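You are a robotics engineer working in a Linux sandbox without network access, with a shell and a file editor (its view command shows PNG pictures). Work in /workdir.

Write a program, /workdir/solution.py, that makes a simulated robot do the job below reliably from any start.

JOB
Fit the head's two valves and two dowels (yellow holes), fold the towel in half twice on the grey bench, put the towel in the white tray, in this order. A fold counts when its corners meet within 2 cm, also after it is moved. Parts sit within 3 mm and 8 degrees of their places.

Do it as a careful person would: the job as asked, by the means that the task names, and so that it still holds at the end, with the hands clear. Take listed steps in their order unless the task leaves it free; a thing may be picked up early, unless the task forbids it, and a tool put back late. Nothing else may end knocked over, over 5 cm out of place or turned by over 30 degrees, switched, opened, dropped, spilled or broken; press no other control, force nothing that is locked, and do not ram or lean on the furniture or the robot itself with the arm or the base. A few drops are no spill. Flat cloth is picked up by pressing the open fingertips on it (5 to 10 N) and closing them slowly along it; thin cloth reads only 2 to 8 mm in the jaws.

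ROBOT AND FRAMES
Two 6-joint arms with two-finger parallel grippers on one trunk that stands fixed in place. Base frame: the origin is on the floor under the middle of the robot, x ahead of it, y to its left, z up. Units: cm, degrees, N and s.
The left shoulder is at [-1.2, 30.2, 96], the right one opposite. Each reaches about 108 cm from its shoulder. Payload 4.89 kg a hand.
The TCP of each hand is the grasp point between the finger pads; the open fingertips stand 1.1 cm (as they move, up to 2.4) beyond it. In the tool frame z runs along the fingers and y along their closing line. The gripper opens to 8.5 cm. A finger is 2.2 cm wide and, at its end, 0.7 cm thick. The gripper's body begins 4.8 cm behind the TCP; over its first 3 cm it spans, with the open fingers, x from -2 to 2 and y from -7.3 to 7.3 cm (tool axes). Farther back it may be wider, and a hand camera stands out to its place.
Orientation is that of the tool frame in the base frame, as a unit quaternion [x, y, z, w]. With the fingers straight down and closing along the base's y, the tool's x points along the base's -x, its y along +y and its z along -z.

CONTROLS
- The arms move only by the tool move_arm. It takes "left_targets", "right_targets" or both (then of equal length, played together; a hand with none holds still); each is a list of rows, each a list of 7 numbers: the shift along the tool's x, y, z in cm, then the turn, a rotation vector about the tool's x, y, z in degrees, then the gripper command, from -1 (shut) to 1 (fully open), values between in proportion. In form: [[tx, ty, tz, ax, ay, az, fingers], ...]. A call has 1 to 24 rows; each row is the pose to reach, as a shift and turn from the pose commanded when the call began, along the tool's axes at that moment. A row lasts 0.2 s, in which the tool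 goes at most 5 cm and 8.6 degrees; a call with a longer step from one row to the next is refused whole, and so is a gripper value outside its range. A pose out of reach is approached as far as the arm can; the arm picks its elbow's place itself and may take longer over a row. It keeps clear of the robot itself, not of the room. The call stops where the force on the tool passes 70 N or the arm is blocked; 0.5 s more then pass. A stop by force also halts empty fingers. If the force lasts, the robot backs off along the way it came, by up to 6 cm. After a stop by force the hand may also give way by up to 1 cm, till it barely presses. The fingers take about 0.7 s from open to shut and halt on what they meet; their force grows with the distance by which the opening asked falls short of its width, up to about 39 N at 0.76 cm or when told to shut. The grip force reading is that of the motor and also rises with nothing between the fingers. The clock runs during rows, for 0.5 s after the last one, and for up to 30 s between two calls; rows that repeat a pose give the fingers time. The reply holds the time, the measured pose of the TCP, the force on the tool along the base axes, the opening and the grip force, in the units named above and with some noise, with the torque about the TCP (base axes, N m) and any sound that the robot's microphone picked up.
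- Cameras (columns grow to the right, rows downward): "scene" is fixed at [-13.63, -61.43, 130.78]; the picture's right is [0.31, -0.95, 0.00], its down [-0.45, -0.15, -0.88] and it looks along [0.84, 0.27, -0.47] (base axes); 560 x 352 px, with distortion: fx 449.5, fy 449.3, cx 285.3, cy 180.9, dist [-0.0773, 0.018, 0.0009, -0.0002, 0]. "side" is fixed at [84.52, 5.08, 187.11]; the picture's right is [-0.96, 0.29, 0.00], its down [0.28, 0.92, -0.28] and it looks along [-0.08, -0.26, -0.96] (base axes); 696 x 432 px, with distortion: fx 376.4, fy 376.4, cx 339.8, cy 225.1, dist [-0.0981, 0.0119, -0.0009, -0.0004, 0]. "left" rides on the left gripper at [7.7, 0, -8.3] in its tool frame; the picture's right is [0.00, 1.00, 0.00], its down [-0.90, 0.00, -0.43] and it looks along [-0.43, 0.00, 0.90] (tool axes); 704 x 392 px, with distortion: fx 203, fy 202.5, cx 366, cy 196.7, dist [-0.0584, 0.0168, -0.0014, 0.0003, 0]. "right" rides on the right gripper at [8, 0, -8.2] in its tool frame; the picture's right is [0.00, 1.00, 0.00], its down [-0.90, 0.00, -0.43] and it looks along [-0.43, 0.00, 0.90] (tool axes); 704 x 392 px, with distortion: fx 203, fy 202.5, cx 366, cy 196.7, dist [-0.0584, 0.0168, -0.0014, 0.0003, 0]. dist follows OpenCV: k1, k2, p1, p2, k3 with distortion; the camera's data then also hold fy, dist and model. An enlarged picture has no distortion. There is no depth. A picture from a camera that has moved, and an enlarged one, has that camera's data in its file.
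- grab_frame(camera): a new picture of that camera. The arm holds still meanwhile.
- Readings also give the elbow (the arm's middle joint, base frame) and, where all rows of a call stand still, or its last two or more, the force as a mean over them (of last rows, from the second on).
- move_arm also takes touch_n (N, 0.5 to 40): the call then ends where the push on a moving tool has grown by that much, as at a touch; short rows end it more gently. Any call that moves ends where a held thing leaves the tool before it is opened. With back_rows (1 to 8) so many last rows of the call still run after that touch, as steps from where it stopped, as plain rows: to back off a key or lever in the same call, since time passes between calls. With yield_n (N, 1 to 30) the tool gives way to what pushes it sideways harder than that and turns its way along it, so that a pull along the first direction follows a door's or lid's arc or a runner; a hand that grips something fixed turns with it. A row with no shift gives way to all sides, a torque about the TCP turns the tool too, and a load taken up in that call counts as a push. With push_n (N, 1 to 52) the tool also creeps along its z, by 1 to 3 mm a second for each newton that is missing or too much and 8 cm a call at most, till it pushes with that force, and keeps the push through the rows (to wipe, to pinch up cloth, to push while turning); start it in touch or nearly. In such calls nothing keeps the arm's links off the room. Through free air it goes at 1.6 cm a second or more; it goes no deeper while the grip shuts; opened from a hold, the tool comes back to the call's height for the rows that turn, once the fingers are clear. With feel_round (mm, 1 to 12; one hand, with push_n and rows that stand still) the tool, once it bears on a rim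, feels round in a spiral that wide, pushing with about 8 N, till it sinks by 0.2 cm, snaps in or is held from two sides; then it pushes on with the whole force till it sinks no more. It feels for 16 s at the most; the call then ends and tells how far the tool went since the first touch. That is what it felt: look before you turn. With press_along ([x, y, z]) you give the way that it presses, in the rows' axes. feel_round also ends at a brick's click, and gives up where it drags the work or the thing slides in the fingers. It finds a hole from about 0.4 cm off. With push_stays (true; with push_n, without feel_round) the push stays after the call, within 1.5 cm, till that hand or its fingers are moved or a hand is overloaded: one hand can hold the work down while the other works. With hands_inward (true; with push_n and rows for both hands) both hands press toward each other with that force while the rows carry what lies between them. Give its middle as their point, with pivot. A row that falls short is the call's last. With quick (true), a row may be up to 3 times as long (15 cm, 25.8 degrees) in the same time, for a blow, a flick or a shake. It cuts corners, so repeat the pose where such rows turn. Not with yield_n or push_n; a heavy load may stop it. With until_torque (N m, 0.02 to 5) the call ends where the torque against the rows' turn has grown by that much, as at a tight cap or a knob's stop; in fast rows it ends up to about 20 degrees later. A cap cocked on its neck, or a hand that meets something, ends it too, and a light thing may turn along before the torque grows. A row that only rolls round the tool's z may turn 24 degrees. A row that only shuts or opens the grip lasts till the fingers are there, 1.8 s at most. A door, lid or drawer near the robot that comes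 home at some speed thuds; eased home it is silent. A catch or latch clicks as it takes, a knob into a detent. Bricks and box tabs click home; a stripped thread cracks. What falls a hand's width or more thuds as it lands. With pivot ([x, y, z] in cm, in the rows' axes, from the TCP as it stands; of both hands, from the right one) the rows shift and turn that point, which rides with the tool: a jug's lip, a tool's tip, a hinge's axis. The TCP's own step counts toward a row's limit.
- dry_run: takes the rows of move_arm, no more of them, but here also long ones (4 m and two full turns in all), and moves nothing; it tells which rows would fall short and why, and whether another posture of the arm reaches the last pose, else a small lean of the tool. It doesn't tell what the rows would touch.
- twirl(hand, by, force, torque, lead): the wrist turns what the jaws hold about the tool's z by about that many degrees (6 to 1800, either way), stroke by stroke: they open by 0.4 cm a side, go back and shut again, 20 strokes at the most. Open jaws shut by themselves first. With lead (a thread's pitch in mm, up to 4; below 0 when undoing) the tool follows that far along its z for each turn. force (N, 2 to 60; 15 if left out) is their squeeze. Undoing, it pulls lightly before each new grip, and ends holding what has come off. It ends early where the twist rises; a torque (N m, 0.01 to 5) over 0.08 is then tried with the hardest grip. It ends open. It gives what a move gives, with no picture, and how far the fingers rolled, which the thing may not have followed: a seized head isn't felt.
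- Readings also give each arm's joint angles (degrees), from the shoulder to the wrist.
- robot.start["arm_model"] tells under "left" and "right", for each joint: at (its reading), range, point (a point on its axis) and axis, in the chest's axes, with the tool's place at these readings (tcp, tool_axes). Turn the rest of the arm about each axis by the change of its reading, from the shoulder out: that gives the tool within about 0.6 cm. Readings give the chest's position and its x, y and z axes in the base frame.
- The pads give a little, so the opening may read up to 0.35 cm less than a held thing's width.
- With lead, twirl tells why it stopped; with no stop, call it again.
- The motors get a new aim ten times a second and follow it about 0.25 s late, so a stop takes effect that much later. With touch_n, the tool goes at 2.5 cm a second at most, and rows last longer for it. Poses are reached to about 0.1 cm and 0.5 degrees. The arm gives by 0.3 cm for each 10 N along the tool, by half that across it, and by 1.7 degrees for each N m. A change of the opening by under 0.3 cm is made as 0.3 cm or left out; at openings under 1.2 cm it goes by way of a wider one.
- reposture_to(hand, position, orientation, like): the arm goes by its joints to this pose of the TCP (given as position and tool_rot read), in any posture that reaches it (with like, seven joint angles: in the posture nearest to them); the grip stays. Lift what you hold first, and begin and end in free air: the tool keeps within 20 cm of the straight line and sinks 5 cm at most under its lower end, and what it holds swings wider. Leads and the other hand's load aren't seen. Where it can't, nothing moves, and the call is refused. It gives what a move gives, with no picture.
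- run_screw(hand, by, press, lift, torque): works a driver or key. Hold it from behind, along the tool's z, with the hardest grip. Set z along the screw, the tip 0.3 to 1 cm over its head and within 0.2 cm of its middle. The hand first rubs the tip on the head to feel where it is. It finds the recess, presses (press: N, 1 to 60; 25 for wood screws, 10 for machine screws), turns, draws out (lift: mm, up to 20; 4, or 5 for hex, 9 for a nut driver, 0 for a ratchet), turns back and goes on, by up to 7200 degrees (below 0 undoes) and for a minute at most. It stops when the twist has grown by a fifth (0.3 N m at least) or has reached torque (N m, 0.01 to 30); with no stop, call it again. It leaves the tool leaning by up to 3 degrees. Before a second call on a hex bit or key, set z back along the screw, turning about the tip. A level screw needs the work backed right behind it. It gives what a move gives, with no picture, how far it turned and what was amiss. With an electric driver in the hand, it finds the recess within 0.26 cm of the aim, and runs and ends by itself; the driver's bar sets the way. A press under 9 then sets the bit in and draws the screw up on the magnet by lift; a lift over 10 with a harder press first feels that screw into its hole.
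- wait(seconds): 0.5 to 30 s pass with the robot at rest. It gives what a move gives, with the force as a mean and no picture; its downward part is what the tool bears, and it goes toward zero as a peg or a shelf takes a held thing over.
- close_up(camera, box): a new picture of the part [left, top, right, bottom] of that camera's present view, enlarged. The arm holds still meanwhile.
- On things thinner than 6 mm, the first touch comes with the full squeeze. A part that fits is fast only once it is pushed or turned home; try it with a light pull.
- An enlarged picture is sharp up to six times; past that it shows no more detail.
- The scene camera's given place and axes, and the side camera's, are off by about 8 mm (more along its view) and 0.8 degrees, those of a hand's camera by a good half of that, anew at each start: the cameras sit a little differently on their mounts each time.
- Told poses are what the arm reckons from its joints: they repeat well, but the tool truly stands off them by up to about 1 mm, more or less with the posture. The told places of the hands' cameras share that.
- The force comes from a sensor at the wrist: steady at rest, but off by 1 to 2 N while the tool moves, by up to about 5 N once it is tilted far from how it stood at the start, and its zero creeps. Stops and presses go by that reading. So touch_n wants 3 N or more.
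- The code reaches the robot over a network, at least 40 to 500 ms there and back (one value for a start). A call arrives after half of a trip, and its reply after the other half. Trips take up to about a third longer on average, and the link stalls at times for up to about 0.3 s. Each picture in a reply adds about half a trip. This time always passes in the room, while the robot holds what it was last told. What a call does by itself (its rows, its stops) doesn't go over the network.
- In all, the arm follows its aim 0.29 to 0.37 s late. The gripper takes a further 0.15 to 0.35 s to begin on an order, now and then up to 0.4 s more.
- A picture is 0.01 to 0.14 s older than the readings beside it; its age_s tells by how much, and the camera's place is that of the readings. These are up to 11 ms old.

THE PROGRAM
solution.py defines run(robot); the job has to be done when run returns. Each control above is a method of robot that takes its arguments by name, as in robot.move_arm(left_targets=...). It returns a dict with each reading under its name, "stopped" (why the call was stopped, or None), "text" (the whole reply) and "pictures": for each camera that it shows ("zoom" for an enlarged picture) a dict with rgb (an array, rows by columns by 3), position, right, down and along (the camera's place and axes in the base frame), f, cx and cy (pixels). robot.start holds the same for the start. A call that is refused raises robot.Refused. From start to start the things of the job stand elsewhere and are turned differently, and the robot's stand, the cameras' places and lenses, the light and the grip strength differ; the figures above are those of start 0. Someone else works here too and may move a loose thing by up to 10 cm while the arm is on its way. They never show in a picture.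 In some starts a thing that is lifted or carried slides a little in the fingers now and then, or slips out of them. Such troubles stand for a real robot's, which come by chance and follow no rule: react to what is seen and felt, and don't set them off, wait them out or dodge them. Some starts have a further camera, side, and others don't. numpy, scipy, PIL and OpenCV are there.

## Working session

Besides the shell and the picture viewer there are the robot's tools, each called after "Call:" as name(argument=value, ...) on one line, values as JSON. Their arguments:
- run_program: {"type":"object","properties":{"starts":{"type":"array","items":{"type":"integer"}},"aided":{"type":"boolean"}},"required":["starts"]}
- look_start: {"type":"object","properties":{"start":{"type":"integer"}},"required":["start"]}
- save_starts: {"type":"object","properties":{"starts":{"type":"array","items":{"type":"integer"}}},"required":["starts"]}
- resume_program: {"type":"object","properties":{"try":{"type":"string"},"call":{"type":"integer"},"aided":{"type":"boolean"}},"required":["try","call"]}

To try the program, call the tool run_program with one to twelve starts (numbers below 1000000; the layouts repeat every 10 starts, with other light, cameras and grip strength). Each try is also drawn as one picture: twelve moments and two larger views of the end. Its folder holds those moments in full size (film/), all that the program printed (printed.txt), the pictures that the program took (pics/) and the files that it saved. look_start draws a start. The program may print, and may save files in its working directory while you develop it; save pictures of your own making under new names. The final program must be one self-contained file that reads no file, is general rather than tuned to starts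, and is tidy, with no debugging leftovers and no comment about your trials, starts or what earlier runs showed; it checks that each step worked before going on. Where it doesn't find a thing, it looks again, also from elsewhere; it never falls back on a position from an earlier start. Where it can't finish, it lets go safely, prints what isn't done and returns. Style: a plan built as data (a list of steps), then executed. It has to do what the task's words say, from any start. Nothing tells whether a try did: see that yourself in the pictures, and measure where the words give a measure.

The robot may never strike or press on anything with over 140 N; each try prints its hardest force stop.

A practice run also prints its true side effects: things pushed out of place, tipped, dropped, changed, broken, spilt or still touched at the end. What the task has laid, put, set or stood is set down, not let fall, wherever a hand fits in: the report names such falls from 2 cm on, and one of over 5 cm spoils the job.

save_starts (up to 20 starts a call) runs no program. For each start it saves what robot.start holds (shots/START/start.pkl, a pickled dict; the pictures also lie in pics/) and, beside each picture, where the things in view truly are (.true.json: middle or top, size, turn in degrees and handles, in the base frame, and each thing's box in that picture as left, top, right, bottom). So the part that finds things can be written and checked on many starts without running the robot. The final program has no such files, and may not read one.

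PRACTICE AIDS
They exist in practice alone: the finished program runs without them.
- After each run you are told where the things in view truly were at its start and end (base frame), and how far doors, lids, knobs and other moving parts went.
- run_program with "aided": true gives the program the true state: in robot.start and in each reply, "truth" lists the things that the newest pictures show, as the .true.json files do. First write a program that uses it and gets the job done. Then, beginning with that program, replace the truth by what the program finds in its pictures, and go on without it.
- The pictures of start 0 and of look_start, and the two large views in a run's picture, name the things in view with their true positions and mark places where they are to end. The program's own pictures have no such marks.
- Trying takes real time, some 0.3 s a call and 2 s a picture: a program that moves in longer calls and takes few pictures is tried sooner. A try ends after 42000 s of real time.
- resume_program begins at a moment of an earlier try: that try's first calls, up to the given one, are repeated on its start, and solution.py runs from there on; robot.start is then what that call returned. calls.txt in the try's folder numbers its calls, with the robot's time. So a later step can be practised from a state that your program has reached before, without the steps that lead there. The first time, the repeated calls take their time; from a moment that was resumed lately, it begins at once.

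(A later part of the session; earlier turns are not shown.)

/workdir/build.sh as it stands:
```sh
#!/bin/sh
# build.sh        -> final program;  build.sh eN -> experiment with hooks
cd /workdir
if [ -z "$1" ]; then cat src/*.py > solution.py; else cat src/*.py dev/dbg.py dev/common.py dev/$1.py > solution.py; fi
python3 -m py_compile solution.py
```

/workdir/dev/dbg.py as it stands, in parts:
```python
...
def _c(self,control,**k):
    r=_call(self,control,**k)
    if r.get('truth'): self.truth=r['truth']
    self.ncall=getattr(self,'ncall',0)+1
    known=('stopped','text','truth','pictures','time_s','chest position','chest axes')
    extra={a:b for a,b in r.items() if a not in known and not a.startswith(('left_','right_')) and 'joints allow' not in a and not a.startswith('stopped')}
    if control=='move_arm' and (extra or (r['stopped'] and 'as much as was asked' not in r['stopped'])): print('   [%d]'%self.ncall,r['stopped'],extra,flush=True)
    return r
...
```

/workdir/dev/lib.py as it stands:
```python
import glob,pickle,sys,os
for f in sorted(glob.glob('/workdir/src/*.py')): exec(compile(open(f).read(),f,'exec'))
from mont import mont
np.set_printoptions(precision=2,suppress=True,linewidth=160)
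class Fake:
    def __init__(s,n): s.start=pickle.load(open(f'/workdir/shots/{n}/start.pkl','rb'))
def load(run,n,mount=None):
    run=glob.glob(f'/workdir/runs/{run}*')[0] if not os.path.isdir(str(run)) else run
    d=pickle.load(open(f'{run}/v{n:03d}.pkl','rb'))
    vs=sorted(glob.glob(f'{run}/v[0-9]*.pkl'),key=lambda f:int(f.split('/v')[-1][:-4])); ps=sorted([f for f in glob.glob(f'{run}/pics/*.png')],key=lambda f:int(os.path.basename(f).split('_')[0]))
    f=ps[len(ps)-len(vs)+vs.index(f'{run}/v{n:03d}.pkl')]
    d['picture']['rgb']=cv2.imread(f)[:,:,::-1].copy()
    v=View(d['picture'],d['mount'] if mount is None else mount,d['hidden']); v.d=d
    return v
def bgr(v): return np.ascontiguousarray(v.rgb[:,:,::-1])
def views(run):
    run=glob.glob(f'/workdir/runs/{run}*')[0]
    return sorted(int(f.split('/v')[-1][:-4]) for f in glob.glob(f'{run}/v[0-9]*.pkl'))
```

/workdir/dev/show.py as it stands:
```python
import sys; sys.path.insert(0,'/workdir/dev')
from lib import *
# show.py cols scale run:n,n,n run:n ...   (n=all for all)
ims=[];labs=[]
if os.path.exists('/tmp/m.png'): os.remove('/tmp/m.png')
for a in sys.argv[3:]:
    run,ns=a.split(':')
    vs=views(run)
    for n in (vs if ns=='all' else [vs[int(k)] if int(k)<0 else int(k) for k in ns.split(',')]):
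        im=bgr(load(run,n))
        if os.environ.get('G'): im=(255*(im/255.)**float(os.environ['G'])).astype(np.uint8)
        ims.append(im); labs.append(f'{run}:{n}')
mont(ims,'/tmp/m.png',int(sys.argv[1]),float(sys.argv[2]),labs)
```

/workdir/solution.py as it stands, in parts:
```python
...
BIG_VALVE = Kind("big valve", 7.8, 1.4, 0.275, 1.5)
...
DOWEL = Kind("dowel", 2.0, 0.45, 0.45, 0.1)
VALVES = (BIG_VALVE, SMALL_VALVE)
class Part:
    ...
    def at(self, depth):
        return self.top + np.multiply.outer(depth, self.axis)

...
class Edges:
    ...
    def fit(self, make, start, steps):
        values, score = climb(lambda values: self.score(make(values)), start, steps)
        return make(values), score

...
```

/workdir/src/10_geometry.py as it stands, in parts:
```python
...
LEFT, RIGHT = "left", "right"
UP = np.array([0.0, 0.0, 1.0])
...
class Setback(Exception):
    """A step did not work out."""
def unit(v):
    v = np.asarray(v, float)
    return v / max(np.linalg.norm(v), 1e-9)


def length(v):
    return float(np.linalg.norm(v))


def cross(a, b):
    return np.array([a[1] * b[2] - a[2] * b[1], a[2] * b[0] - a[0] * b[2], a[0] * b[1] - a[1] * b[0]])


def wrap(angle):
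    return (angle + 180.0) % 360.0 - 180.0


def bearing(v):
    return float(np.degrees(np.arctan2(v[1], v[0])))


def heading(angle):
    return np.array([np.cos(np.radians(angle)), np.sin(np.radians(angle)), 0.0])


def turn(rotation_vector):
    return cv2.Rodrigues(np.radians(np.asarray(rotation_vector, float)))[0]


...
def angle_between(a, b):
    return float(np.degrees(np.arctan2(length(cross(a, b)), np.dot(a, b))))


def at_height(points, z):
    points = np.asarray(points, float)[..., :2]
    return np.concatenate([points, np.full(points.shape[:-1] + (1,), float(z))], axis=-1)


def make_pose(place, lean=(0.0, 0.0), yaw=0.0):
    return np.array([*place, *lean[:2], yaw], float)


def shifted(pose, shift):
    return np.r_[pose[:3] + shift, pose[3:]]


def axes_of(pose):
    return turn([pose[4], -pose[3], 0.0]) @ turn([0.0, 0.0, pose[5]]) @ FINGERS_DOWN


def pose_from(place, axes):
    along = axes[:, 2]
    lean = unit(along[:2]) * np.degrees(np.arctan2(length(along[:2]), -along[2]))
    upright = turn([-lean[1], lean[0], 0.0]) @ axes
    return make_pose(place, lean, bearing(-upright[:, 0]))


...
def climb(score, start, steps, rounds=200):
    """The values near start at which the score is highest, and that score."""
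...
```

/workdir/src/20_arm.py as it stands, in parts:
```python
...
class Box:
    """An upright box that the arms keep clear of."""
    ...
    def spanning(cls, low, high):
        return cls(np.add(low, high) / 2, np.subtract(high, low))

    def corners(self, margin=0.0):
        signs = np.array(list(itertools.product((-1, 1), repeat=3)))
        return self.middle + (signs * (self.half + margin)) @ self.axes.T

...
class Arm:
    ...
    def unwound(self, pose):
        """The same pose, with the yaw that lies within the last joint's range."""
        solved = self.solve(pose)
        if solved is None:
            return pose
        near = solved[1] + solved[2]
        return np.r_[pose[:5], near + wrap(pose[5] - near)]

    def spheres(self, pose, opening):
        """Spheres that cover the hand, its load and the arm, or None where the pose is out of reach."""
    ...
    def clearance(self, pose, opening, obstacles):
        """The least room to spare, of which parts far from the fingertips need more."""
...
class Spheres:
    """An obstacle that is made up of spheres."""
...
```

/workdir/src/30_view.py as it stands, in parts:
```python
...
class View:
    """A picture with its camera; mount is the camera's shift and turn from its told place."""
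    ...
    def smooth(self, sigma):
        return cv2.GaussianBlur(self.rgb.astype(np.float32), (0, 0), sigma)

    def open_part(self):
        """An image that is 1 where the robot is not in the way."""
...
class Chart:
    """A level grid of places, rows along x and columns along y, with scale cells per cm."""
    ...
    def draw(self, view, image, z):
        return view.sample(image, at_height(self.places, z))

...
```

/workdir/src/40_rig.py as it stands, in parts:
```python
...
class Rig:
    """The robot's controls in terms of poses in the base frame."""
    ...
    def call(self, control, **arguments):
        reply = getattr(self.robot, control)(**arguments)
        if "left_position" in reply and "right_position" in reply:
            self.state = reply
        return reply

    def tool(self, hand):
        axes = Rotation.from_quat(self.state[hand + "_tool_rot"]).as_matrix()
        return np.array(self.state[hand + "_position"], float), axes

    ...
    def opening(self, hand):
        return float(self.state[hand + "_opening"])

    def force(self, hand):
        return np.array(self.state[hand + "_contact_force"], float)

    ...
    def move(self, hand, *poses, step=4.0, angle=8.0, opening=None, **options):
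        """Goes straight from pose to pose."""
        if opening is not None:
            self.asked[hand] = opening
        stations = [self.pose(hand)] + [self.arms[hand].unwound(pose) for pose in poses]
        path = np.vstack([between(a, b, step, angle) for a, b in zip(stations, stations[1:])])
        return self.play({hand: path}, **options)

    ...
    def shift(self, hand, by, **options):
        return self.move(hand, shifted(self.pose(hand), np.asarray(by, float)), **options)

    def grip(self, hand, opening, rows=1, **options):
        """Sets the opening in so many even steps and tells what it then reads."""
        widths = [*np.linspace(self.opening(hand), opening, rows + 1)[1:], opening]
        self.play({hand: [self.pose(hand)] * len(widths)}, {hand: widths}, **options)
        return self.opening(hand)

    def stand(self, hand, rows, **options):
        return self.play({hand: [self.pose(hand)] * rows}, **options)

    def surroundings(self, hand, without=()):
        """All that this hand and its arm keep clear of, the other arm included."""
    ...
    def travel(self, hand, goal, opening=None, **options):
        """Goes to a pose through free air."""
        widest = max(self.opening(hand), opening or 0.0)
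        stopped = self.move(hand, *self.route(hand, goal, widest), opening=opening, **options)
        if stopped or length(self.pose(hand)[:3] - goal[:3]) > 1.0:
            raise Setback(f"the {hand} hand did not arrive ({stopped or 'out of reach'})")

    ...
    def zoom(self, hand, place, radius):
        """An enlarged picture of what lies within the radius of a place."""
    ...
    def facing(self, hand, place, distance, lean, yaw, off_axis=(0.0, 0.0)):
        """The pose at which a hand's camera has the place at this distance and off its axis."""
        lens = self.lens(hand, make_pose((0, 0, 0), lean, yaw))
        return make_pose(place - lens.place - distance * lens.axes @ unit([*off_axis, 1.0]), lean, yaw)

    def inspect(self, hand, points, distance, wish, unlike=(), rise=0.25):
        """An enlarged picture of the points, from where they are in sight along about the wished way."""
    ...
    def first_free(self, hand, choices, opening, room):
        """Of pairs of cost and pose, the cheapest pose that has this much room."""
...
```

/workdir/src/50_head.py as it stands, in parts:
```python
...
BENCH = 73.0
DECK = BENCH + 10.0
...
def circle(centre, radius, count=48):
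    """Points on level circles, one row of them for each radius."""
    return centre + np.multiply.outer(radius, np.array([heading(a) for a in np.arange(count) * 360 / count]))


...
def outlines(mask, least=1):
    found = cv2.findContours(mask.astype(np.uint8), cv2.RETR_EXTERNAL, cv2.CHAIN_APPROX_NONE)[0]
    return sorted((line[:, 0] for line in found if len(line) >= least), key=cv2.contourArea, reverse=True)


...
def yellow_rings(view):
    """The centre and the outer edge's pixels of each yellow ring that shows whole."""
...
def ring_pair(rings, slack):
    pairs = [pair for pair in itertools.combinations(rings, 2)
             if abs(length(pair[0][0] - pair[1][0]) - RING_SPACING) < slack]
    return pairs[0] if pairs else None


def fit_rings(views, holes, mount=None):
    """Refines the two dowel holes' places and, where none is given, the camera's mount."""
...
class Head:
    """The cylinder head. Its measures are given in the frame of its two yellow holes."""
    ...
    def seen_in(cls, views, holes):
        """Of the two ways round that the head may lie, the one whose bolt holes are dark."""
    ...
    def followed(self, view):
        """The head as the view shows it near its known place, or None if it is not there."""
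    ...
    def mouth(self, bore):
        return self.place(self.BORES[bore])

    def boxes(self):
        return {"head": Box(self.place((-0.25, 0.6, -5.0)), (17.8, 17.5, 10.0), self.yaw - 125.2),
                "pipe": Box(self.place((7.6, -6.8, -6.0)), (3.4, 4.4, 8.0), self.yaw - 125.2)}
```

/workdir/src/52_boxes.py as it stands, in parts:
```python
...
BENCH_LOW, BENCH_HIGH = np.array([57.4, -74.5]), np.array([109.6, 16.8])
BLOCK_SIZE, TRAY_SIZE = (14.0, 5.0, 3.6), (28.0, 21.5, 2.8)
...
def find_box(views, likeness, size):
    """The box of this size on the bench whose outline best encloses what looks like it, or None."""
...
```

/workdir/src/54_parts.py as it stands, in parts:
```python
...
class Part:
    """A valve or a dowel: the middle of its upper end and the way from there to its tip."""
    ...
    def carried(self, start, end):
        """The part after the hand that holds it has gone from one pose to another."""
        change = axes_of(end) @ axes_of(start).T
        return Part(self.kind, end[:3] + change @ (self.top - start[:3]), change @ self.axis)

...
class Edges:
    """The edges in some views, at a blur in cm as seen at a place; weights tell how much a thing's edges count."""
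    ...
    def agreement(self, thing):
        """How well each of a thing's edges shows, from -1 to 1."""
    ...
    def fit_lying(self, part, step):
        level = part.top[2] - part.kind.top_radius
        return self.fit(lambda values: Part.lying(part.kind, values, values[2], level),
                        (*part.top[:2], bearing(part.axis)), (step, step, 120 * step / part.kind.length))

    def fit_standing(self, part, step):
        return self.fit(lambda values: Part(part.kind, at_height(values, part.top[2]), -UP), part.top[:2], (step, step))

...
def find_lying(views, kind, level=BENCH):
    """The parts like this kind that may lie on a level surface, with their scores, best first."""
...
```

```bash
cd /workdir && cat > src/56_scene.py <<'EOF'
# ---------------------------------------------------------------- the scene

ROOM = {"bench": Box.spanning((*BENCH_LOW, 0), (*BENCH_HIGH, BENCH)),
        "side wall": Box.spanning((-50, -100, 0), (130, -75, 250)),
        "back wall": Box.spanning((110, -100, 0), (130, 100, 250)),
        "shelf": Box.spanning((69.7, 20, 0), (115, 120, 200))}
REST = {LEFT: make_pose((45, 12, 105)), RIGHT: make_pose((50, -50, 105))}
LOOKOUTS = np.array([(58, -52, 104, 15, 0, 0), (66, -64, 100, 0, -18, 90), (88, -64, 100, 12, -18, 90),
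                     (88, -38, 104, 12, 0, 0), (74, -22, 106, 10, 5, 0), (74, -52, 104, 0, -10, 0)], float)
RING_VIEWS = ((28, (25, 0), 0, (0, -0.2)), (20, (25, 0), 0, (0.6, -0.3)), (20, (25, 0), 0, (-0.6, -0.3)),
              (20, (5, 15), 70, (0, -0.2)), (20, (5, -15), -70, (0, -0.2)))
PEGS = [(along, across, 3.8) for along in (-4.8, 4.8) for across in (-1.7, 1.7)]


def blueness(view):
    image = view.smooth(0.7) + 4
    return np.clip((np.log(image[..., 2] / image[..., 0]) - 0.42) / 0.1, -1, 1)


class Scene:
    """What has been seen of the things on the bench."""

    def __init__(self, rig):
        self.rig, self.head, self.views = rig, None, []
        self.fitted = {}
        rig.obstacles.update(ROOM)

    def overview(self, pose):
        self.rig.travel(RIGHT, pose, opening=0.0)
        lens = self.rig.lens(RIGHT, pose)
        box = [*(lens.centre - [1.0, 0.9] * lens.focal), *(lens.centre + [1.0, 0.22] * lens.focal)]
        reply = self.rig.call("close_up", camera=RIGHT, box=[max(int(v), 0) for v in box])
        return self.rig.view(RIGHT, reply["pictures"]["zoom"])

    def note_head(self, head):
        self.head = head
        self.rig.obstacles.update(head.boxes())
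        for bore, kind in self.fitted.items():
            self.rig.obstacles[bore] = Spheres(self.seated(kind, bore).spheres())

    def seated(self, kind, bore):
        return Part(kind, self.head.mouth(bore) + (kind.length - kind.sunk) * UP, -UP)

    def calibrate(self):
        """Finds the head, and from several views of its rings how the right camera sits on its hand."""
        rig = self.rig
        pair = next(filter(None, (ring_pair(yellow_rings(self.overview(pose)), 1.0) for pose in LOOKOUTS)), None)
        if pair is None:
            raise Setback("the head's yellow holes are not to be seen")
        holes = np.array([centre for centre, _ in pair])
        middle, views = holes.mean(axis=0), []
        rig.obstacles["head"] = Box(middle - 5 * UP, (26, 26, 10))
        for distance, lean, yaw, off_axis in RING_VIEWS:
            pose = rig.facing(RIGHT, middle, distance, lean, yaw, off_axis)
            if rig.clearance(RIGHT, pose, 0.0) > 1.0:
                rig.travel(RIGHT, pose)
                views.append(rig.zoom(RIGHT, middle, 6.2))
        holes, rig.mounts[RIGHT] = fit_rings(views, holes)
        self.note_head(Head.seen_in([View(view.picture, rig.mounts[RIGHT]) for view in views], holes))

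    def follow_head(self):
        """Checks that the head is where it was, and looks for it if it is not."""
        rig = self.rig
        head = self.head.followed(rig.zoom(RIGHT, self.head.middle, 6.2))
        for pose in [rig.facing(RIGHT, self.head.middle, 30, (0, 0), 0, (0, -0.4)), *LOOKOUTS]:
            if head:
                break
            pair = ring_pair(yellow_rings(self.overview(pose)), 0.5)
            if pair:
                holes = at_height([centre for centre, _ in pair], self.head.middle[2])
                view = rig.inspect(RIGHT, circle(holes.mean(axis=0), 5.0, 4), 24, -UP)
                head = Head.seen_in([view], holes).followed(view)
        if not head:
            raise Setback("the head is not to be seen")
        self.note_head(head)

    def survey(self):
        """Looks over the bench from several sides and notes what is in the arms' way."""
        obstacles = self.rig.obstacles
        if self.head is None:
            self.calibrate()
        views = [self.overview(pose) for pose in LOOKOUTS]
        self.follow_head()
        for view in views:
            view.hidden += [box.corners() for box in self.head.boxes().values()]
        block, tray = find_box(views, woodness, BLOCK_SIZE), find_tray(views)
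        if block is None or tray is None:
            raise Setback("the block or the tray is not to be seen")
        obstacles.update(block=block, tray=tray, towel=find_heap(views))
        for view in views:
            view.hidden.append(obstacles["towel"].corners())
        self.views = views

    def lying(self, kind):
        """The parts of about this kind that the last survey shows on the bench, best first."""
        hidden = [self.rig.obstacles[name].corners(0.1) for name in ("block", "tray")]
        views = [View(view.picture, self.rig.mounts[RIGHT], view.hidden + hidden) for view in self.views]
        return [part for part, score in find_lying(views, kind)[:4] if score > 0.28]

    def on_pegs(self):
        """The dowels that the last survey shows on the block's pegs."""
        block = self.rig.obstacles["block"]
        edges = Edges(self.views, block.middle, 0.06)
        fits = [edges.fit_standing(Part(DOWEL, block.middle + block.axes @ peg, -UP), 0.15) for peg in PEGS]
        return [part for part, score in sorted(fits, key=lambda fit: -fit[1]) if score > 0.25]


def find_tray(views):
    tray = find_box(views, whiteness, TRAY_SIZE)
    for blur in (0.4, 0.15) if tray else ():
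        tray, _ = Edges(views, tray.middle, blur, None).fit(
            lambda values: Box((*values[:2], BENCH + TRAY_SIZE[2] / 2), TRAY_SIZE, values[2]),
            (*tray.middle[:2], tray.yaw), (2 * blur, 2 * blur, 4 * blur))
    return tray


def find_heap(views):
    """A box round all that is blue."""
    chart = Chart(BENCH_LOW, BENCH_HIGH, 2)
    votes = sum(chart.draw(view, blueness(view) * view.open_part(), BENCH + 1) for view in views)
    lines = outlines(votes > 0.5)
    if not lines:
        raise Setback("the towel is not to be seen")
    middle, size, yaw = cv2.minAreaRect(chart.place(lines[0]).astype(np.float32))
    return Box((*middle, BENCH + 2.0), (*size, 4.0), yaw)


EOF
cat > src/60_fitting.py <<'EOF'
# ---------------------------------------------------------------- fitting valves and dowels

Hold = namedtuple("Hold", "slant swing depth side")
STEM_SLANT = 55
HOVER = 3.5


def jaw_for(kind):
    return 2 * kind.radius + 0.85


def stands(part):
    return part.axis[2] < -0.9


def hold_pose(part, hold):
    """The pose in which the fingers close on a part.

    They meet it at a depth under its top and at a slant to its axis, swung about that axis,
    with the camera on the side of its top (1) or of its tip (-1).
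    """
    inward = heading(0) if stands(part) else unit(part.axis * part.axis[2] - UP)
    inward = turn(hold.swing * part.axis) @ inward
    cos, sin, _ = heading(hold.slant)
    along, outward = cos * part.axis + sin * inward, hold.side * (cos * inward - sin * part.axis)
    axes = np.c_[outward, cross(along, outward), along]
    place = part.at(hold.depth)
    floor = part.tip[2] if stands(part) else part.top[2] - part.kind.top_radius
    lowest = place[2] - np.abs(axes[2, :2]) @ [1.1, jaw_for(part.kind) / 2 + 0.7]
    return pose_from(place + along * min(0.3, (floor + 0.08 - lowest) / along[2]), axes)


def holds_for(part):
    """Ways to hold a part, each with its cost; from a cost of 10 on, it cannot be fitted that way."""
    if stands(part):
        return [(0.04 * slant + 0.3 * (side < 0), Hold(slant, swing, 0.4 - 0.012 * slant, side))
                for slant in (0, 8, 16, 24, 32) for swing in range(0, 360, 15) for side in (1, -1)]
    if part.kind == DOWEL:
        return [(0.05 * abs(swing), Hold(50, swing, 0.0, 1)) for swing in (0, 10, -10)]
    nearest = part.kind.shank + 1.4
    return [(0.03 * abs(swing) + 10 * (slant != STEM_SLANT or farther > 0 or side < 0) + 0.2 * farther + (side < 0),
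             Hold(slant, swing, nearest + farther, side))
            for slant in (STEM_SLANT, 68, 82, 96, 110) for swing in (0, 10, -10, 18, -18, 26, -26, 34, -34)
            for farther in (0.0, 1.5, 3.0, 4.2) for side in (1, -1)]


def best_hold(rig, part, limit=np.inf):
    """The cheapest hold for which the hand has room, with its cost."""
    arm, things, best = rig.arms[RIGHT], rig.surroundings(RIGHT, ["bench"]), (limit, None)
    for cost, hold in sorted(holds_for(part)):
        if cost >= best[0]:
            break
        pose = arm.unwound(hold_pose(part, hold))
        room = min(arm.clearance(shifted(pose, rise * UP), jaw_for(part.kind), things) for rise in (0.0, HOVER))
        if room > 0.12 and arm.clearance(pose, jaw_for(part.kind), [ROOM["bench"]]) > -0.1:
            best = min(best, (cost + 0.5 / min(room, 1.5) + 0.002 * abs(pose[5]), hold), key=lambda pair: pair[0])
    return best


def bringing(pose, held, goal, spin):
    """The pose at which the held part lies like the goal, with the hand turned by spin about the vertical."""
    axis = turn(spin * UP) @ held.axis
    change = turn(angle_between(axis, goal.axis) * unit(cross(axis, goal.axis))) @ turn(spin * UP)
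    return pose_from(goal.tip + change @ (pose[:3] - held.tip), change @ axes_of(pose))


def measured(views, part, kinds):
    """The part as close views show it, and how well they show it."""
    for blur in (0.1, 0.035):
        edges = Edges(views, part.middle, blur)
        if stands(part):
            part, score = edges.fit_standing(part, 2 * blur)
            continue
        fits = [edges.fit_lying(Part(kind, part.top + (kind.top_radius - part.kind.top_radius) * UP, part.axis), 2 * blur)
                for kind in kinds]
        part, score = max(fits, key=lambda fit: fit[1] + 0.2 * fit[0].kind.top_radius)
    return part, score


def single_out(scene, guesses, kinds):
    """The first of the guessed parts that close views confirm, and those views."""
    rig = scene.rig
    for guess in guesses:
        rig.obstacles.pop("parts", None)
        others = [other.spheres() for other in guesses[:2] if other is not guess]
        if others:
            rig.obstacles["parts"] = Spheres(np.vstack(others))
        views = []
        for wish in ((0.25, 0.0, -1.0), 0.6 * guess.axis - UP):
            views.append(rig.inspect(RIGHT, guess.spheres()[::2, :3], 24, wish, views))
        part, score = measured(views, guess, kinds)
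        note("close", part, score)
        if score > 0.36:
            return part, views
    raise Setback("the part is not where it seemed to be")


def in_hand(rig, part):
    """The part as it shows in the fingers, near where it is thought to be."""
    if rig.opening(RIGHT) < 2 * part.kind.radius - 0.25:
        raise Setback(f"the {part.kind.name} is not in the fingers")
    pose = rig.pose(RIGHT)
    axes, view = axes_of(pose), rig.zoom(RIGHT, part.at(1.0), 2.2)

    def slid(values):
        change = turn(values[3] * axes[:, 1])
        return Part(part.kind, pose[:3] + change @ (part.top - pose[:3]) + axes @ values[:3], change @ part.axis)

    values = np.zeros(4)
    for blur in (0.08, 0.03):
        edges = Edges([view], part.top, blur, (0.0, 1.0, 0.4))
        values, score = climb(lambda v: edges.score(slid(v)) - 0.1 * length(v * [1, 1, 1, 0.1]), values,
                              np.array([2, 1, 2, 25]) * blur)
    note("in hand", slid(values * [1, 0, 1, 1]), score, values, edges.agreement(slid(values)))
    return slid(values * [1, 0, 1, 1])


def pick(scene, part, views, kinds):
    """Takes a part up. Tells how it sits in the hand and whether it can be fitted like that."""
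    rig = scene.rig
    cost, hold = best_hold(rig, part)
    note("hold", None, cost, hold)
    if hold is None:
        raise Setback(f"the hand has no room at the {part.kind.name}")
    rig.travel(RIGHT, shifted(hold_pose(part, hold), HOVER * UP), opening=jaw_for(part.kind))
    view = rig.zoom(RIGHT, part.at(1.5), 1.5 + 0.3 * part.kind.length)
    seen, _ = measured([view, view, *views], part, kinds)
    seen, score = measured([view], seen, [seen.kind])
    note("last", seen, score, seen.top - part.top)
    if score < 0.25 or length(seen.middle - part.middle) > 0.6:
        raise Setback(f"the {part.kind.name} has moved")
    part = Part(seen.kind, seen.top, part.axis)
    pose = hold_pose(part, hold._replace(depth=hold.depth + seen.kind.shank - part.kind.shank))
    rig.move(RIGHT, shifted(pose, 2.5 * UP), pose, step=0.4, touch_n=5)
    if length(rig.pose(RIGHT)[:3] - pose[:3]) > 0.3:
        raise Setback(f"something is in the way at the {part.kind.name}")
    if abs(rig.grip(RIGHT, 0.0) - 2 * part.kind.radius) > 0.2:
        rig.grip(RIGHT, jaw_for(part.kind))
        raise Setback(f"the fingers missed the {part.kind.name}")
    pose = rig.pose(RIGHT)
    closing = axes_of(pose)[:, 1]
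    part = Part(part.kind, part.top - closing * (closing @ (part.top - pose[:3])), part.axis - closing * (closing @ part.axis))
    load = part.spheres()
    rig.arms[RIGHT].load = np.c_[(load[:, :3] - pose[:3]) @ axes_of(pose), load[:, 3]]
    rig.shift(RIGHT, HOVER * UP, step=0.4)
    return in_hand(rig, part.carried(pose, rig.pose(RIGHT))), cost < 10


def let_go(rig, opening, away):
    rig.grip(RIGHT, opening)
    rig.arms[RIGHT].load = np.zeros((0, 4))
    rig.shift(RIGHT, away, step=0.4)


def lay_aside(scene, held):
    """Lays a held valve where, and so that, the hand can take it as it has to for fitting."""
    rig, arm = scene.rig, scene.rig.arms[RIGHT]
    start, things = rig.pose(RIGHT), rig.surroundings(RIGHT, ["bench"])
    choices = []
    for x, y, spin in itertools.product(np.arange(66, 102, 3.0), np.arange(-68, -10, 3.0), range(-180, 180, 30)):
        yaw = bearing(held.axis) + spin
        goal = Part.lying(held.kind, [x, y] - 3.9 * heading(yaw)[:2], yaw)
        room = min(thing.distance(goal.at([0.0, 3.9, 7.8])).min() for thing in things)
        if room > 3.0:
            choices.append((length(goal.middle - held.middle) + 0.05 * abs(spin) - 4 * min(room, 6.0), spin, goal))
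    for _, spin, goal in sorted(choices, key=lambda choice: choice[0]):
        pose = bringing(start, held, goal, spin)
        next_pose = hold_pose(goal, min(holds_for(goal))[1])
        if all(arm.clearance(arm.unwound(p), 2.0, things) > 2.0 for p in (pose, next_pose, next_pose + [0, 0, 0, 0, 0, 20], next_pose - [0, 0, 0, 0, 0, 20])):
            rig.travel(RIGHT, shifted(pose, HOVER * UP))
            held = in_hand(rig, held.carried(start, rig.pose(RIGHT)))
            rig.move(RIGHT, shifted(bringing(rig.pose(RIGHT), held, goal, 0.0), 0.03 * UP), step=0.3, touch_n=4)
            let_go(rig, jaw_for(held.kind), HOVER * UP)
            return goal
    raise Setback(f"there is no free place for the {held.kind.name}")


def upright_over(scene, held, bore, spin=0.0):
    goal = Part(held.kind, scene.head.mouth(bore) + held.kind.length * UP, -UP)
    return bringing(scene.rig.pose(RIGHT), held, goal, spin)


def insert(scene, held, bore):
    """Sets a held part into its bore and lets go of it."""
    rig, kind = scene.rig, held.kind
    rise = (scene.head.middle[2] + 2.0 - scene.head.mouth(bore)[2]) * UP
    outward = unit(at_height(scene.head.mouth(bore) - scene.head.middle, 0.0))
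    choices = []
    for spin in range(-180, 180, 10):
        pose = rig.arms[RIGHT].unwound(upright_over(scene, held, bore, spin))
        camera_side = unit(at_height(axes_of(pose)[:, 0], 0.0))
        lookout = shifted(pose, rise + 1.5 * UP - 4.5 * camera_side)
        if min(rig.clearance(RIGHT, p + [0, 0, 0, 0, 0, turned], 1.5, ["head", "pipe", *scene.fitted])
               for p in (shifted(pose, -2 * UP), lookout) for turned in (-6, 6)) > 1.5:
            wished = -camera_side @ outward if kind in VALVES else abs(camera_side @ outward + 0.5)
            choices.append((wished + 0.003 * abs(pose[5]), lookout))
    start = rig.pose(RIGHT)
    rig.travel(RIGHT, rig.first_free(RIGHT, choices, 1.0, 1.0))
    lookout = rig.pose(RIGHT)
    scene.follow_head()
    held = in_hand(rig, held.carried(start, rig.pose(RIGHT)))
    if length(rig.pose(RIGHT) - lookout) > 1.0:
        return insert(scene, held, bore)
    pose = upright_over(scene, held, bore)
    note("outward", None, axes_of(pose)[:, 0] @ outward, pose)
    rig.move(RIGHT, shifted(pose, rise), step=1.5)
    if rig.move(RIGHT, shifted(pose, 0.5 * UP), step=0.5, touch_n=4):
        raise Setback(f"the {kind.name} met the head too early")
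    rig.move(RIGHT, shifted(pose, -0.4 * UP), step=0.12, touch_n=4)
    note("touch", None, rig.pose(RIGHT) - pose, rig.force(RIGHT))
    rig.stand(RIGHT, 3, push_n=8, feel_round=4, press_along=[float(v) for v in -rig.tool(RIGHT)[1][2]])
    note("felt", held.carried(lookout, rig.pose(RIGHT)), rig.pose(RIGHT) - pose, rig.force(RIGHT))
    if pose[2] - rig.pose(RIGHT)[2] < (0.7 if kind in VALVES else 0.15):
        raise Setback(f"the {kind.name} did not find its bore")
    let_go(rig, 2 * kind.radius + 0.4, -5.0 * axes_of(pose)[:, 2])
    rig.shift(RIGHT, 3.0 * UP)


def press_home(scene, kind, bore):
    """Presses on a part with the shut fingertips. Tells how far it still stands above its place."""
    rig, top = scene.rig, scene.seated(kind, bore).top
    if kind in VALVES:
        top = top + 0.4 * unit(at_height(scene.head.middle - top, 0.0))
    yaw = wrap(2 * bearing(scene.head.middle - top) + 180) / 2
    rig.travel(RIGHT, make_pose(at_height(top, DECK + 4.5), yaw=yaw), opening=0.0)
    rig.move(RIGHT, make_pose(top - 0.3 * UP, yaw=yaw), step=0.25, touch_n=4)
    note("press touch", None, rig.pose(RIGHT)[2] - top[2], rig.force(RIGHT))
    rig.stand(RIGHT, 12, push_n=8 if kind in VALVES else 48)
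    note("pressed", None, rig.pose(RIGHT)[2] - top[2], rig.force(RIGHT))
    rig.stand(RIGHT, 8, push_n=4)
    proud = rig.pose(RIGHT)[2] - top[2]
    note("eased", None, proud, rig.force(RIGHT))
    rig.move(RIGHT, make_pose(at_height(top, DECK + 4.5), yaw=yaw), step=1.5)
    return proud


def fit_valve(scene):
    kinds = [kind for kind in VALVES if kind not in scene.fitted.values()]
    guesses = scene.lying(kinds[-1])
    for _ in range(3):
        held, ready = pick(scene, *single_out(scene, guesses, kinds), kinds)
        if ready:
            return seat(scene, held, "big guide" if held.kind == BIG_VALVE else "small guide")
        guesses = [lay_aside(scene, held), *[guess for guess in guesses[:len(kinds)] if length(guess.middle[:2] - held.middle[:2]) > 2]]
    raise Setback("the valve cannot be held as it has to be")


def fit_dowel(scene):
    held, _ = pick(scene, *single_out(scene, scene.on_pegs(), [DOWEL]), [DOWEL])
    seat(scene, held, next(bore for bore in ("first hole", "second hole") if bore not in scene.fitted))


def seat(scene, held, bore):
    insert(scene, held, bore)
    view = scene.rig.inspect(RIGHT, circle(scene.head.middle, 4.5, 4), 22, -UP)
    note("set", scene.seated(held.kind, bore), Edges([view], scene.head.middle, 0.04).agreement(scene.seated(held.kind, bore)))
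    scene.follow_head()
    press_home(scene, held.kind, bore)
    scene.fitted[bore] = held.kind
    view = scene.rig.inspect(RIGHT, circle(scene.head.middle, 4.5, 4), 22, -UP)
    note("home", scene.seated(held.kind, bore), Edges([view], scene.head.middle, 0.04).agreement(scene.seated(held.kind, bore)))
    scene.follow_head()


EOF
cat >> dev/dbg.py <<'EOF'
RIGS=[]
_init=Rig.__init__
def _i(self,robot):
    _init(self,robot); RIGS.append(self); self.truth=robot.start.get('truth')
Rig.__init__=_i
LOG=open('log.txt','w')
def L(*a): print(*[np.round(x,2).tolist() if isinstance(x,(np.ndarray,float,np.floating)) else x for x in a],file=LOG,flush=True)
def note(tag,part=None,*a):
    rig=RIGS[-1]; extra=[]
    if isinstance(part,Part):
        extra=[part.kind.name]
        ts=[t for t in rig.truth or [] if 'lapped' in t['name'] or 'dowel' in t['name']]
        if ts:
            t=min(ts,key=lambda t:length(part.middle-t['centre'])); extra+=['<',t['name'][:5],part.middle-t['centre'],'tilt',t['tilt'],round(angle_between(part.axis,-UP)),'>']
        else: extra+=[part.middle]
    elif part is not None: extra=[part]
    L(getattr(rig,'ncall',0),'%.0fs'%rig.state['time_s'],tag,*extra,*a)
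EOF
python3 - <<'EOF'
f='/workdir/dev/dbg.py'; s=open(f).read()
s=s.replace("print('   [%d]'%self.ncall,r['stopped'],extra,flush=True)","L('   [%d]'%self.ncall,str(r['stopped'])[:110],str(extra)[:200])")
open(f,'w').write(s)
EOF
cat > dev/e20.py <<'EOF'
def run(robot):
    rig=Rig(robot); scene=Scene(rig)
    rig.travel(LEFT,REST[LEFT])
    try:
        for step in (fit_valve,fit_valve,fit_dowel,fit_dowel):
            scene.survey(); note('STEP '+step.__name__); step(scene)
    except Setback as e:
        print('SETBACK',e); note('SETBACK',str(e))
EOF
./build.sh e20
```

```text
(no output)
```

Call:
run_program(starts=[5], aided=true)

```text
start 5: the program ran to its end; ended at 368 s after 192 calls; force stops 0; side effects: none; picture: runs/024_start5/film.png
truly, at the start (base frame, cm): scraped cylinder head middle [75.7, -48.3, 78.0], turned -90.0 degrees; big lapped valve middle [60.9, -47.3, 73.8], turned -162.0 degrees; small lapped valve middle [92.4, -68.5, 73.7], turned -175.0 degrees; dowel sleeve middle [64.6, -63.1, 77.6], turned -101.0 degrees; dowel sleeve middle [63.9, -66.5, 77.6], turned -101.0 degrees; towel middle [83.0, -3.6, 74.7], its own corners [[80.9, -6.7, 73.1], [88.9, -13.1, 75.4], [98.5, -2.0, 73.2], [74.7, 9.6, 73.1]], 31% lying open; grey bench top [83.4, -28.8, 73.0], turned -90.0 degrees; white tray top [95.9, -47.5, 73.4], turned -90.0 degrees; valve block middle [69.0, -65.7, 75.2], turned -101.0 degrees
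truly, at the end (base frame, cm): scraped cylinder head middle [75.6, -47.7, 78.0], turned -92.0 degrees; big lapped valve middle [75.6, -48.2, 77.7], turned 62.0 degrees; small lapped valve middle [72.5, -47.9, 77.7], turned -5.0 degrees; dowel sleeve middle [70.4, -50.4, 83.2], turned 115.0 degrees; dowel sleeve middle [78.0, -45.5, 83.2], turned 115.0 degrees; towel middle [83.0, -3.6, 74.7], its own corners [[80.9, -6.7, 73.1], [88.9, -13.1, 75.4], [98.5, -2.0, 73.2], [74.7, 9.6, 73.1]], 31% lying open; grey bench top [83.4, -28.8, 73.0], turned -90.0 degrees; white tray top [95.9, -47.5, 73.4], turned -90.0 degrees; valve block middle [69.0, -65.7, 75.2], turned -101.0 degrees; white tray middle [95.9, -47.5, 74.4], turned -90.0 degrees
```

```bash
cd /workdir && cat runs/024*/log.txt
```

```text
26 35s STEP fit_valve
30 51s close small valve < small [-0.05, -0.07, 0.02] tilt 83 83 > 0.6
30 51s hold 0.5 Hold(slant=55, swing=0, depth=2.75, side=1)
32 52s last small valve < small [-0.09, 0.07, 0.02] tilt 83 83 > 0.57 [-0.05, 0.14, 0.0]
36 60s in hand small valve < small [0.04, 0.09, 0.08] tilt 83 83 > 0.57 [-0.0, -0.04, -0.05, 0.28] [0.0, 0.61, 0.41]
39 65s in hand small valve < small [-0.05, -0.09, 0.15] tilt 0 0 > 0.48 [0.01, 0.06, -0.01, 0.18] [0.02, 0.6, 0.0]
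39 65s outward 0.42 [72.28, -49.01, 83.81, -38.57, -37.94, 44.52]
42 72s touch [0.06, 0.01, 0.25, 0.21, -0.1, 0.2] [0.7, 1.3, 1.0]
   [43] stopped in row 3 (right hand): it sank and bears again, or is held from two sides; the commanded pose is now t {'the right tool went since the first touch': [0.13, 0.03, -1.92]}
43 79s felt small valve < small [-0.02, -0.02, 0.19] tilt 1 1 > [0.13, 0.09, -1.62, -1.44, 0.27, 0.11] [0.4, 2.0, 1.0]
48 87s set small valve < small [-0.12, -0.21, -0.08] tilt 0 0 > [-0.45, 0.21, 0.21]
52 98s press touch 0.05 [0.4, 0.4, 0.8]
53 102s pressed 0.04 [-1.3, 0.4, 7.0]
54 104s eased 0.05 [-0.1, 0.4, 3.0]
57 108s home small valve < small [-0.01, -0.04, 0.02] tilt 0 0 > [0.18, 0.58, -0.03]
71 125s STEP fit_valve
75 136s close big valve < big l [-0.04, 0.09, 0.02] tilt 82 82 > 0.68
75 136s hold 1.2 Hold(slant=55, swing=18, depth=2.9, side=1)
77 138s last big valve < big l [0.02, 0.1, 0.02] tilt 82 82 > 0.59 [0.06, 0.01, 0.0]
81 146s in hand big valve < big l [-0.03, 0.33, 0.03] tilt 82 79 > 0.46 [0.17, -0.01, -0.2, 2.76] [0.0, 0.57, 0.19]
85 155s in hand big valve < big l [-0.03, -0.03, 0.22] tilt 2 2 > 0.53 [-0.09, 0.0, 0.1, -2.39] [0.0, 0.62, 0.31]
85 155s outward 0.51 [75.87, -48.95, 83.65, 42.58, -33.55, 141.77]
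88 161s touch [0.08, 0.04, 0.27, 0.41, 0.06, 0.14] [-0.1, -1.3, 0.0]
   [89] stopped in row 3 (right hand): it sank and bears again, or is held from two sides; the commanded pose is now t {'the right tool went since the first touch': [-0.16, 0.15, -1.87]}
89 170s felt big valve < big l [-0.0, 0.04, 0.16] tilt 1 1 > [-0.11, 0.15, -1.56, -0.2, -1.41, -0.48] [-0.2, -1.3, 0.3]
94 178s set big valve < big l [0.2, -0.1, -0.08] tilt 0 0 > [0.1, 0.5, 0.21]
98 187s press touch 0.07 [-0.3, 0.4, 0.7]
99 190s pressed 0.05 [-1.9, 0.4, 6.7]
100 192s eased 0.06 [-0.7, 0.1, 3.0]
103 196s home big valve < big l [0.07, -0.0, -0.08] tilt 0 0 > [0.25, 0.61, 0.24]
117 215s STEP fit_dowel
121 223s close dowel < dowel [-0.13, -0.08, 0.0] tilt 0 0 > 0.65
121 223s hold 0.88 Hold(slant=8, swing=105, depth=0.30400000000000005, side=1)
123 226s last dowel < dowel [-0.06, -0.14, 0.0] tilt 0 0 > 0.67 [0.08, -0.05, 0.0]
127 234s in hand dowel < dowel [-0.05, -0.12, -0.05] tilt 0 1 > 0.54 [-0.03, 0.01, -0.02, 0.35] [0.0, 0.51, 0.7]
130 239s in hand dowel < dowel [0.03, 0.07, -0.11] tilt 1 3 > 0.46 [-0.12, -0.06, 0.06, 3.11] [0.0, 0.43, 0.76]
130 239s outward -0.17 [70.38, -50.92, 84.44, -1.96, 4.17, -64.88]
133 245s touch [0.03, -0.06, -0.14, 0.2, -0.32, -0.43] [-0.1, 0.7, 1.0]
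   [134] None {'the right tool went since the first touch': [-0.16, 0.34, -0.69]}
134 262s felt dowel < dowel [0.07, -0.07, -0.19] tilt 2 1 > [-0.09, 0.31, -0.91, 0.83, -0.19, -0.37] [5.7, 2.7, 5.2]
139 270s set dowel < dowel [0.15, -0.37, -0.28] tilt 2 0 > [0.03, -0.17, 0.21]
142 276s press touch 0.34 [-0.3, 0.5, 1.2]
143 279s pressed 0.29 [-12.1, 3.5, 49.1]
144 281s eased 0.31 [-1.3, 0.6, 4.8]
147 284s home dowel < dowel [-0.02, 0.09, -0.28] tilt 0 0 > [0.68, 0.75, 0.49]
161 301s STEP fit_dowel
165 308s close dowel < dowel [0.01, -0.02, 0.0] tilt 0 0 > 0.75
165 308s hold 1.37 Hold(slant=16, swing=60, depth=0.20800000000000002, side=1)
167 310s last dowel < dowel [0.09, -0.06, 0.0] tilt 0 0 > 0.64 [0.08, -0.05, 0.0]
171 318s in hand dowel < dowel [0.1, -0.07, -0.06] tilt 0 0 > 0.54 [-0.01, 0.02, -0.01, 0.26] [0.0, 0.53, 0.62]
174 323s in hand dowel < dowel [-0.1, 0.07, -0.0] tilt 1 2 > 0.43 [-0.02, 0.04, 0.0, 1.71] [0.0, 0.44, 0.5]
174 323s outward -0.43 [77.64, -45.64, 84.44, -12.05, 6.91, -29.83]
177 329s touch [0.04, -0.0, -0.04, 0.06, 0.32, 0.05] [-0.2, 1.5, 1.1]
   [178] None {'the right tool went since the first touch': [0.14, 0.27, -0.45]}
178 346s felt dowel < dowel [-0.07, 0.04, -0.37] tilt 0 0 > [0.17, 0.25, -0.49, -0.32, 0.2, -0.06] [-5.3, 5.5, 9.1]
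183 354s set dowel < dowel [-0.23, -0.21, -0.88] tilt 0 0 > [0.02, 0.02, 0.18]
186 359s press touch 0.87 [-0.6, 0.3, 1.2]
187 362s pressed 0.31 [-8.0, 1.7, 49.2]
188 365s eased 0.35 [2.8, 0.1, 3.9]
191 368s home dowel < dowel [-0.11, 0.05, -0.28] tilt 6 0 > [0.57, 0.3, 0.3]
```

```bash
cd /workdir && python3 dev/show.py 4 0.8 024_start5:48,94,123,127,129,130,147,191
```

```text
(no output)
```

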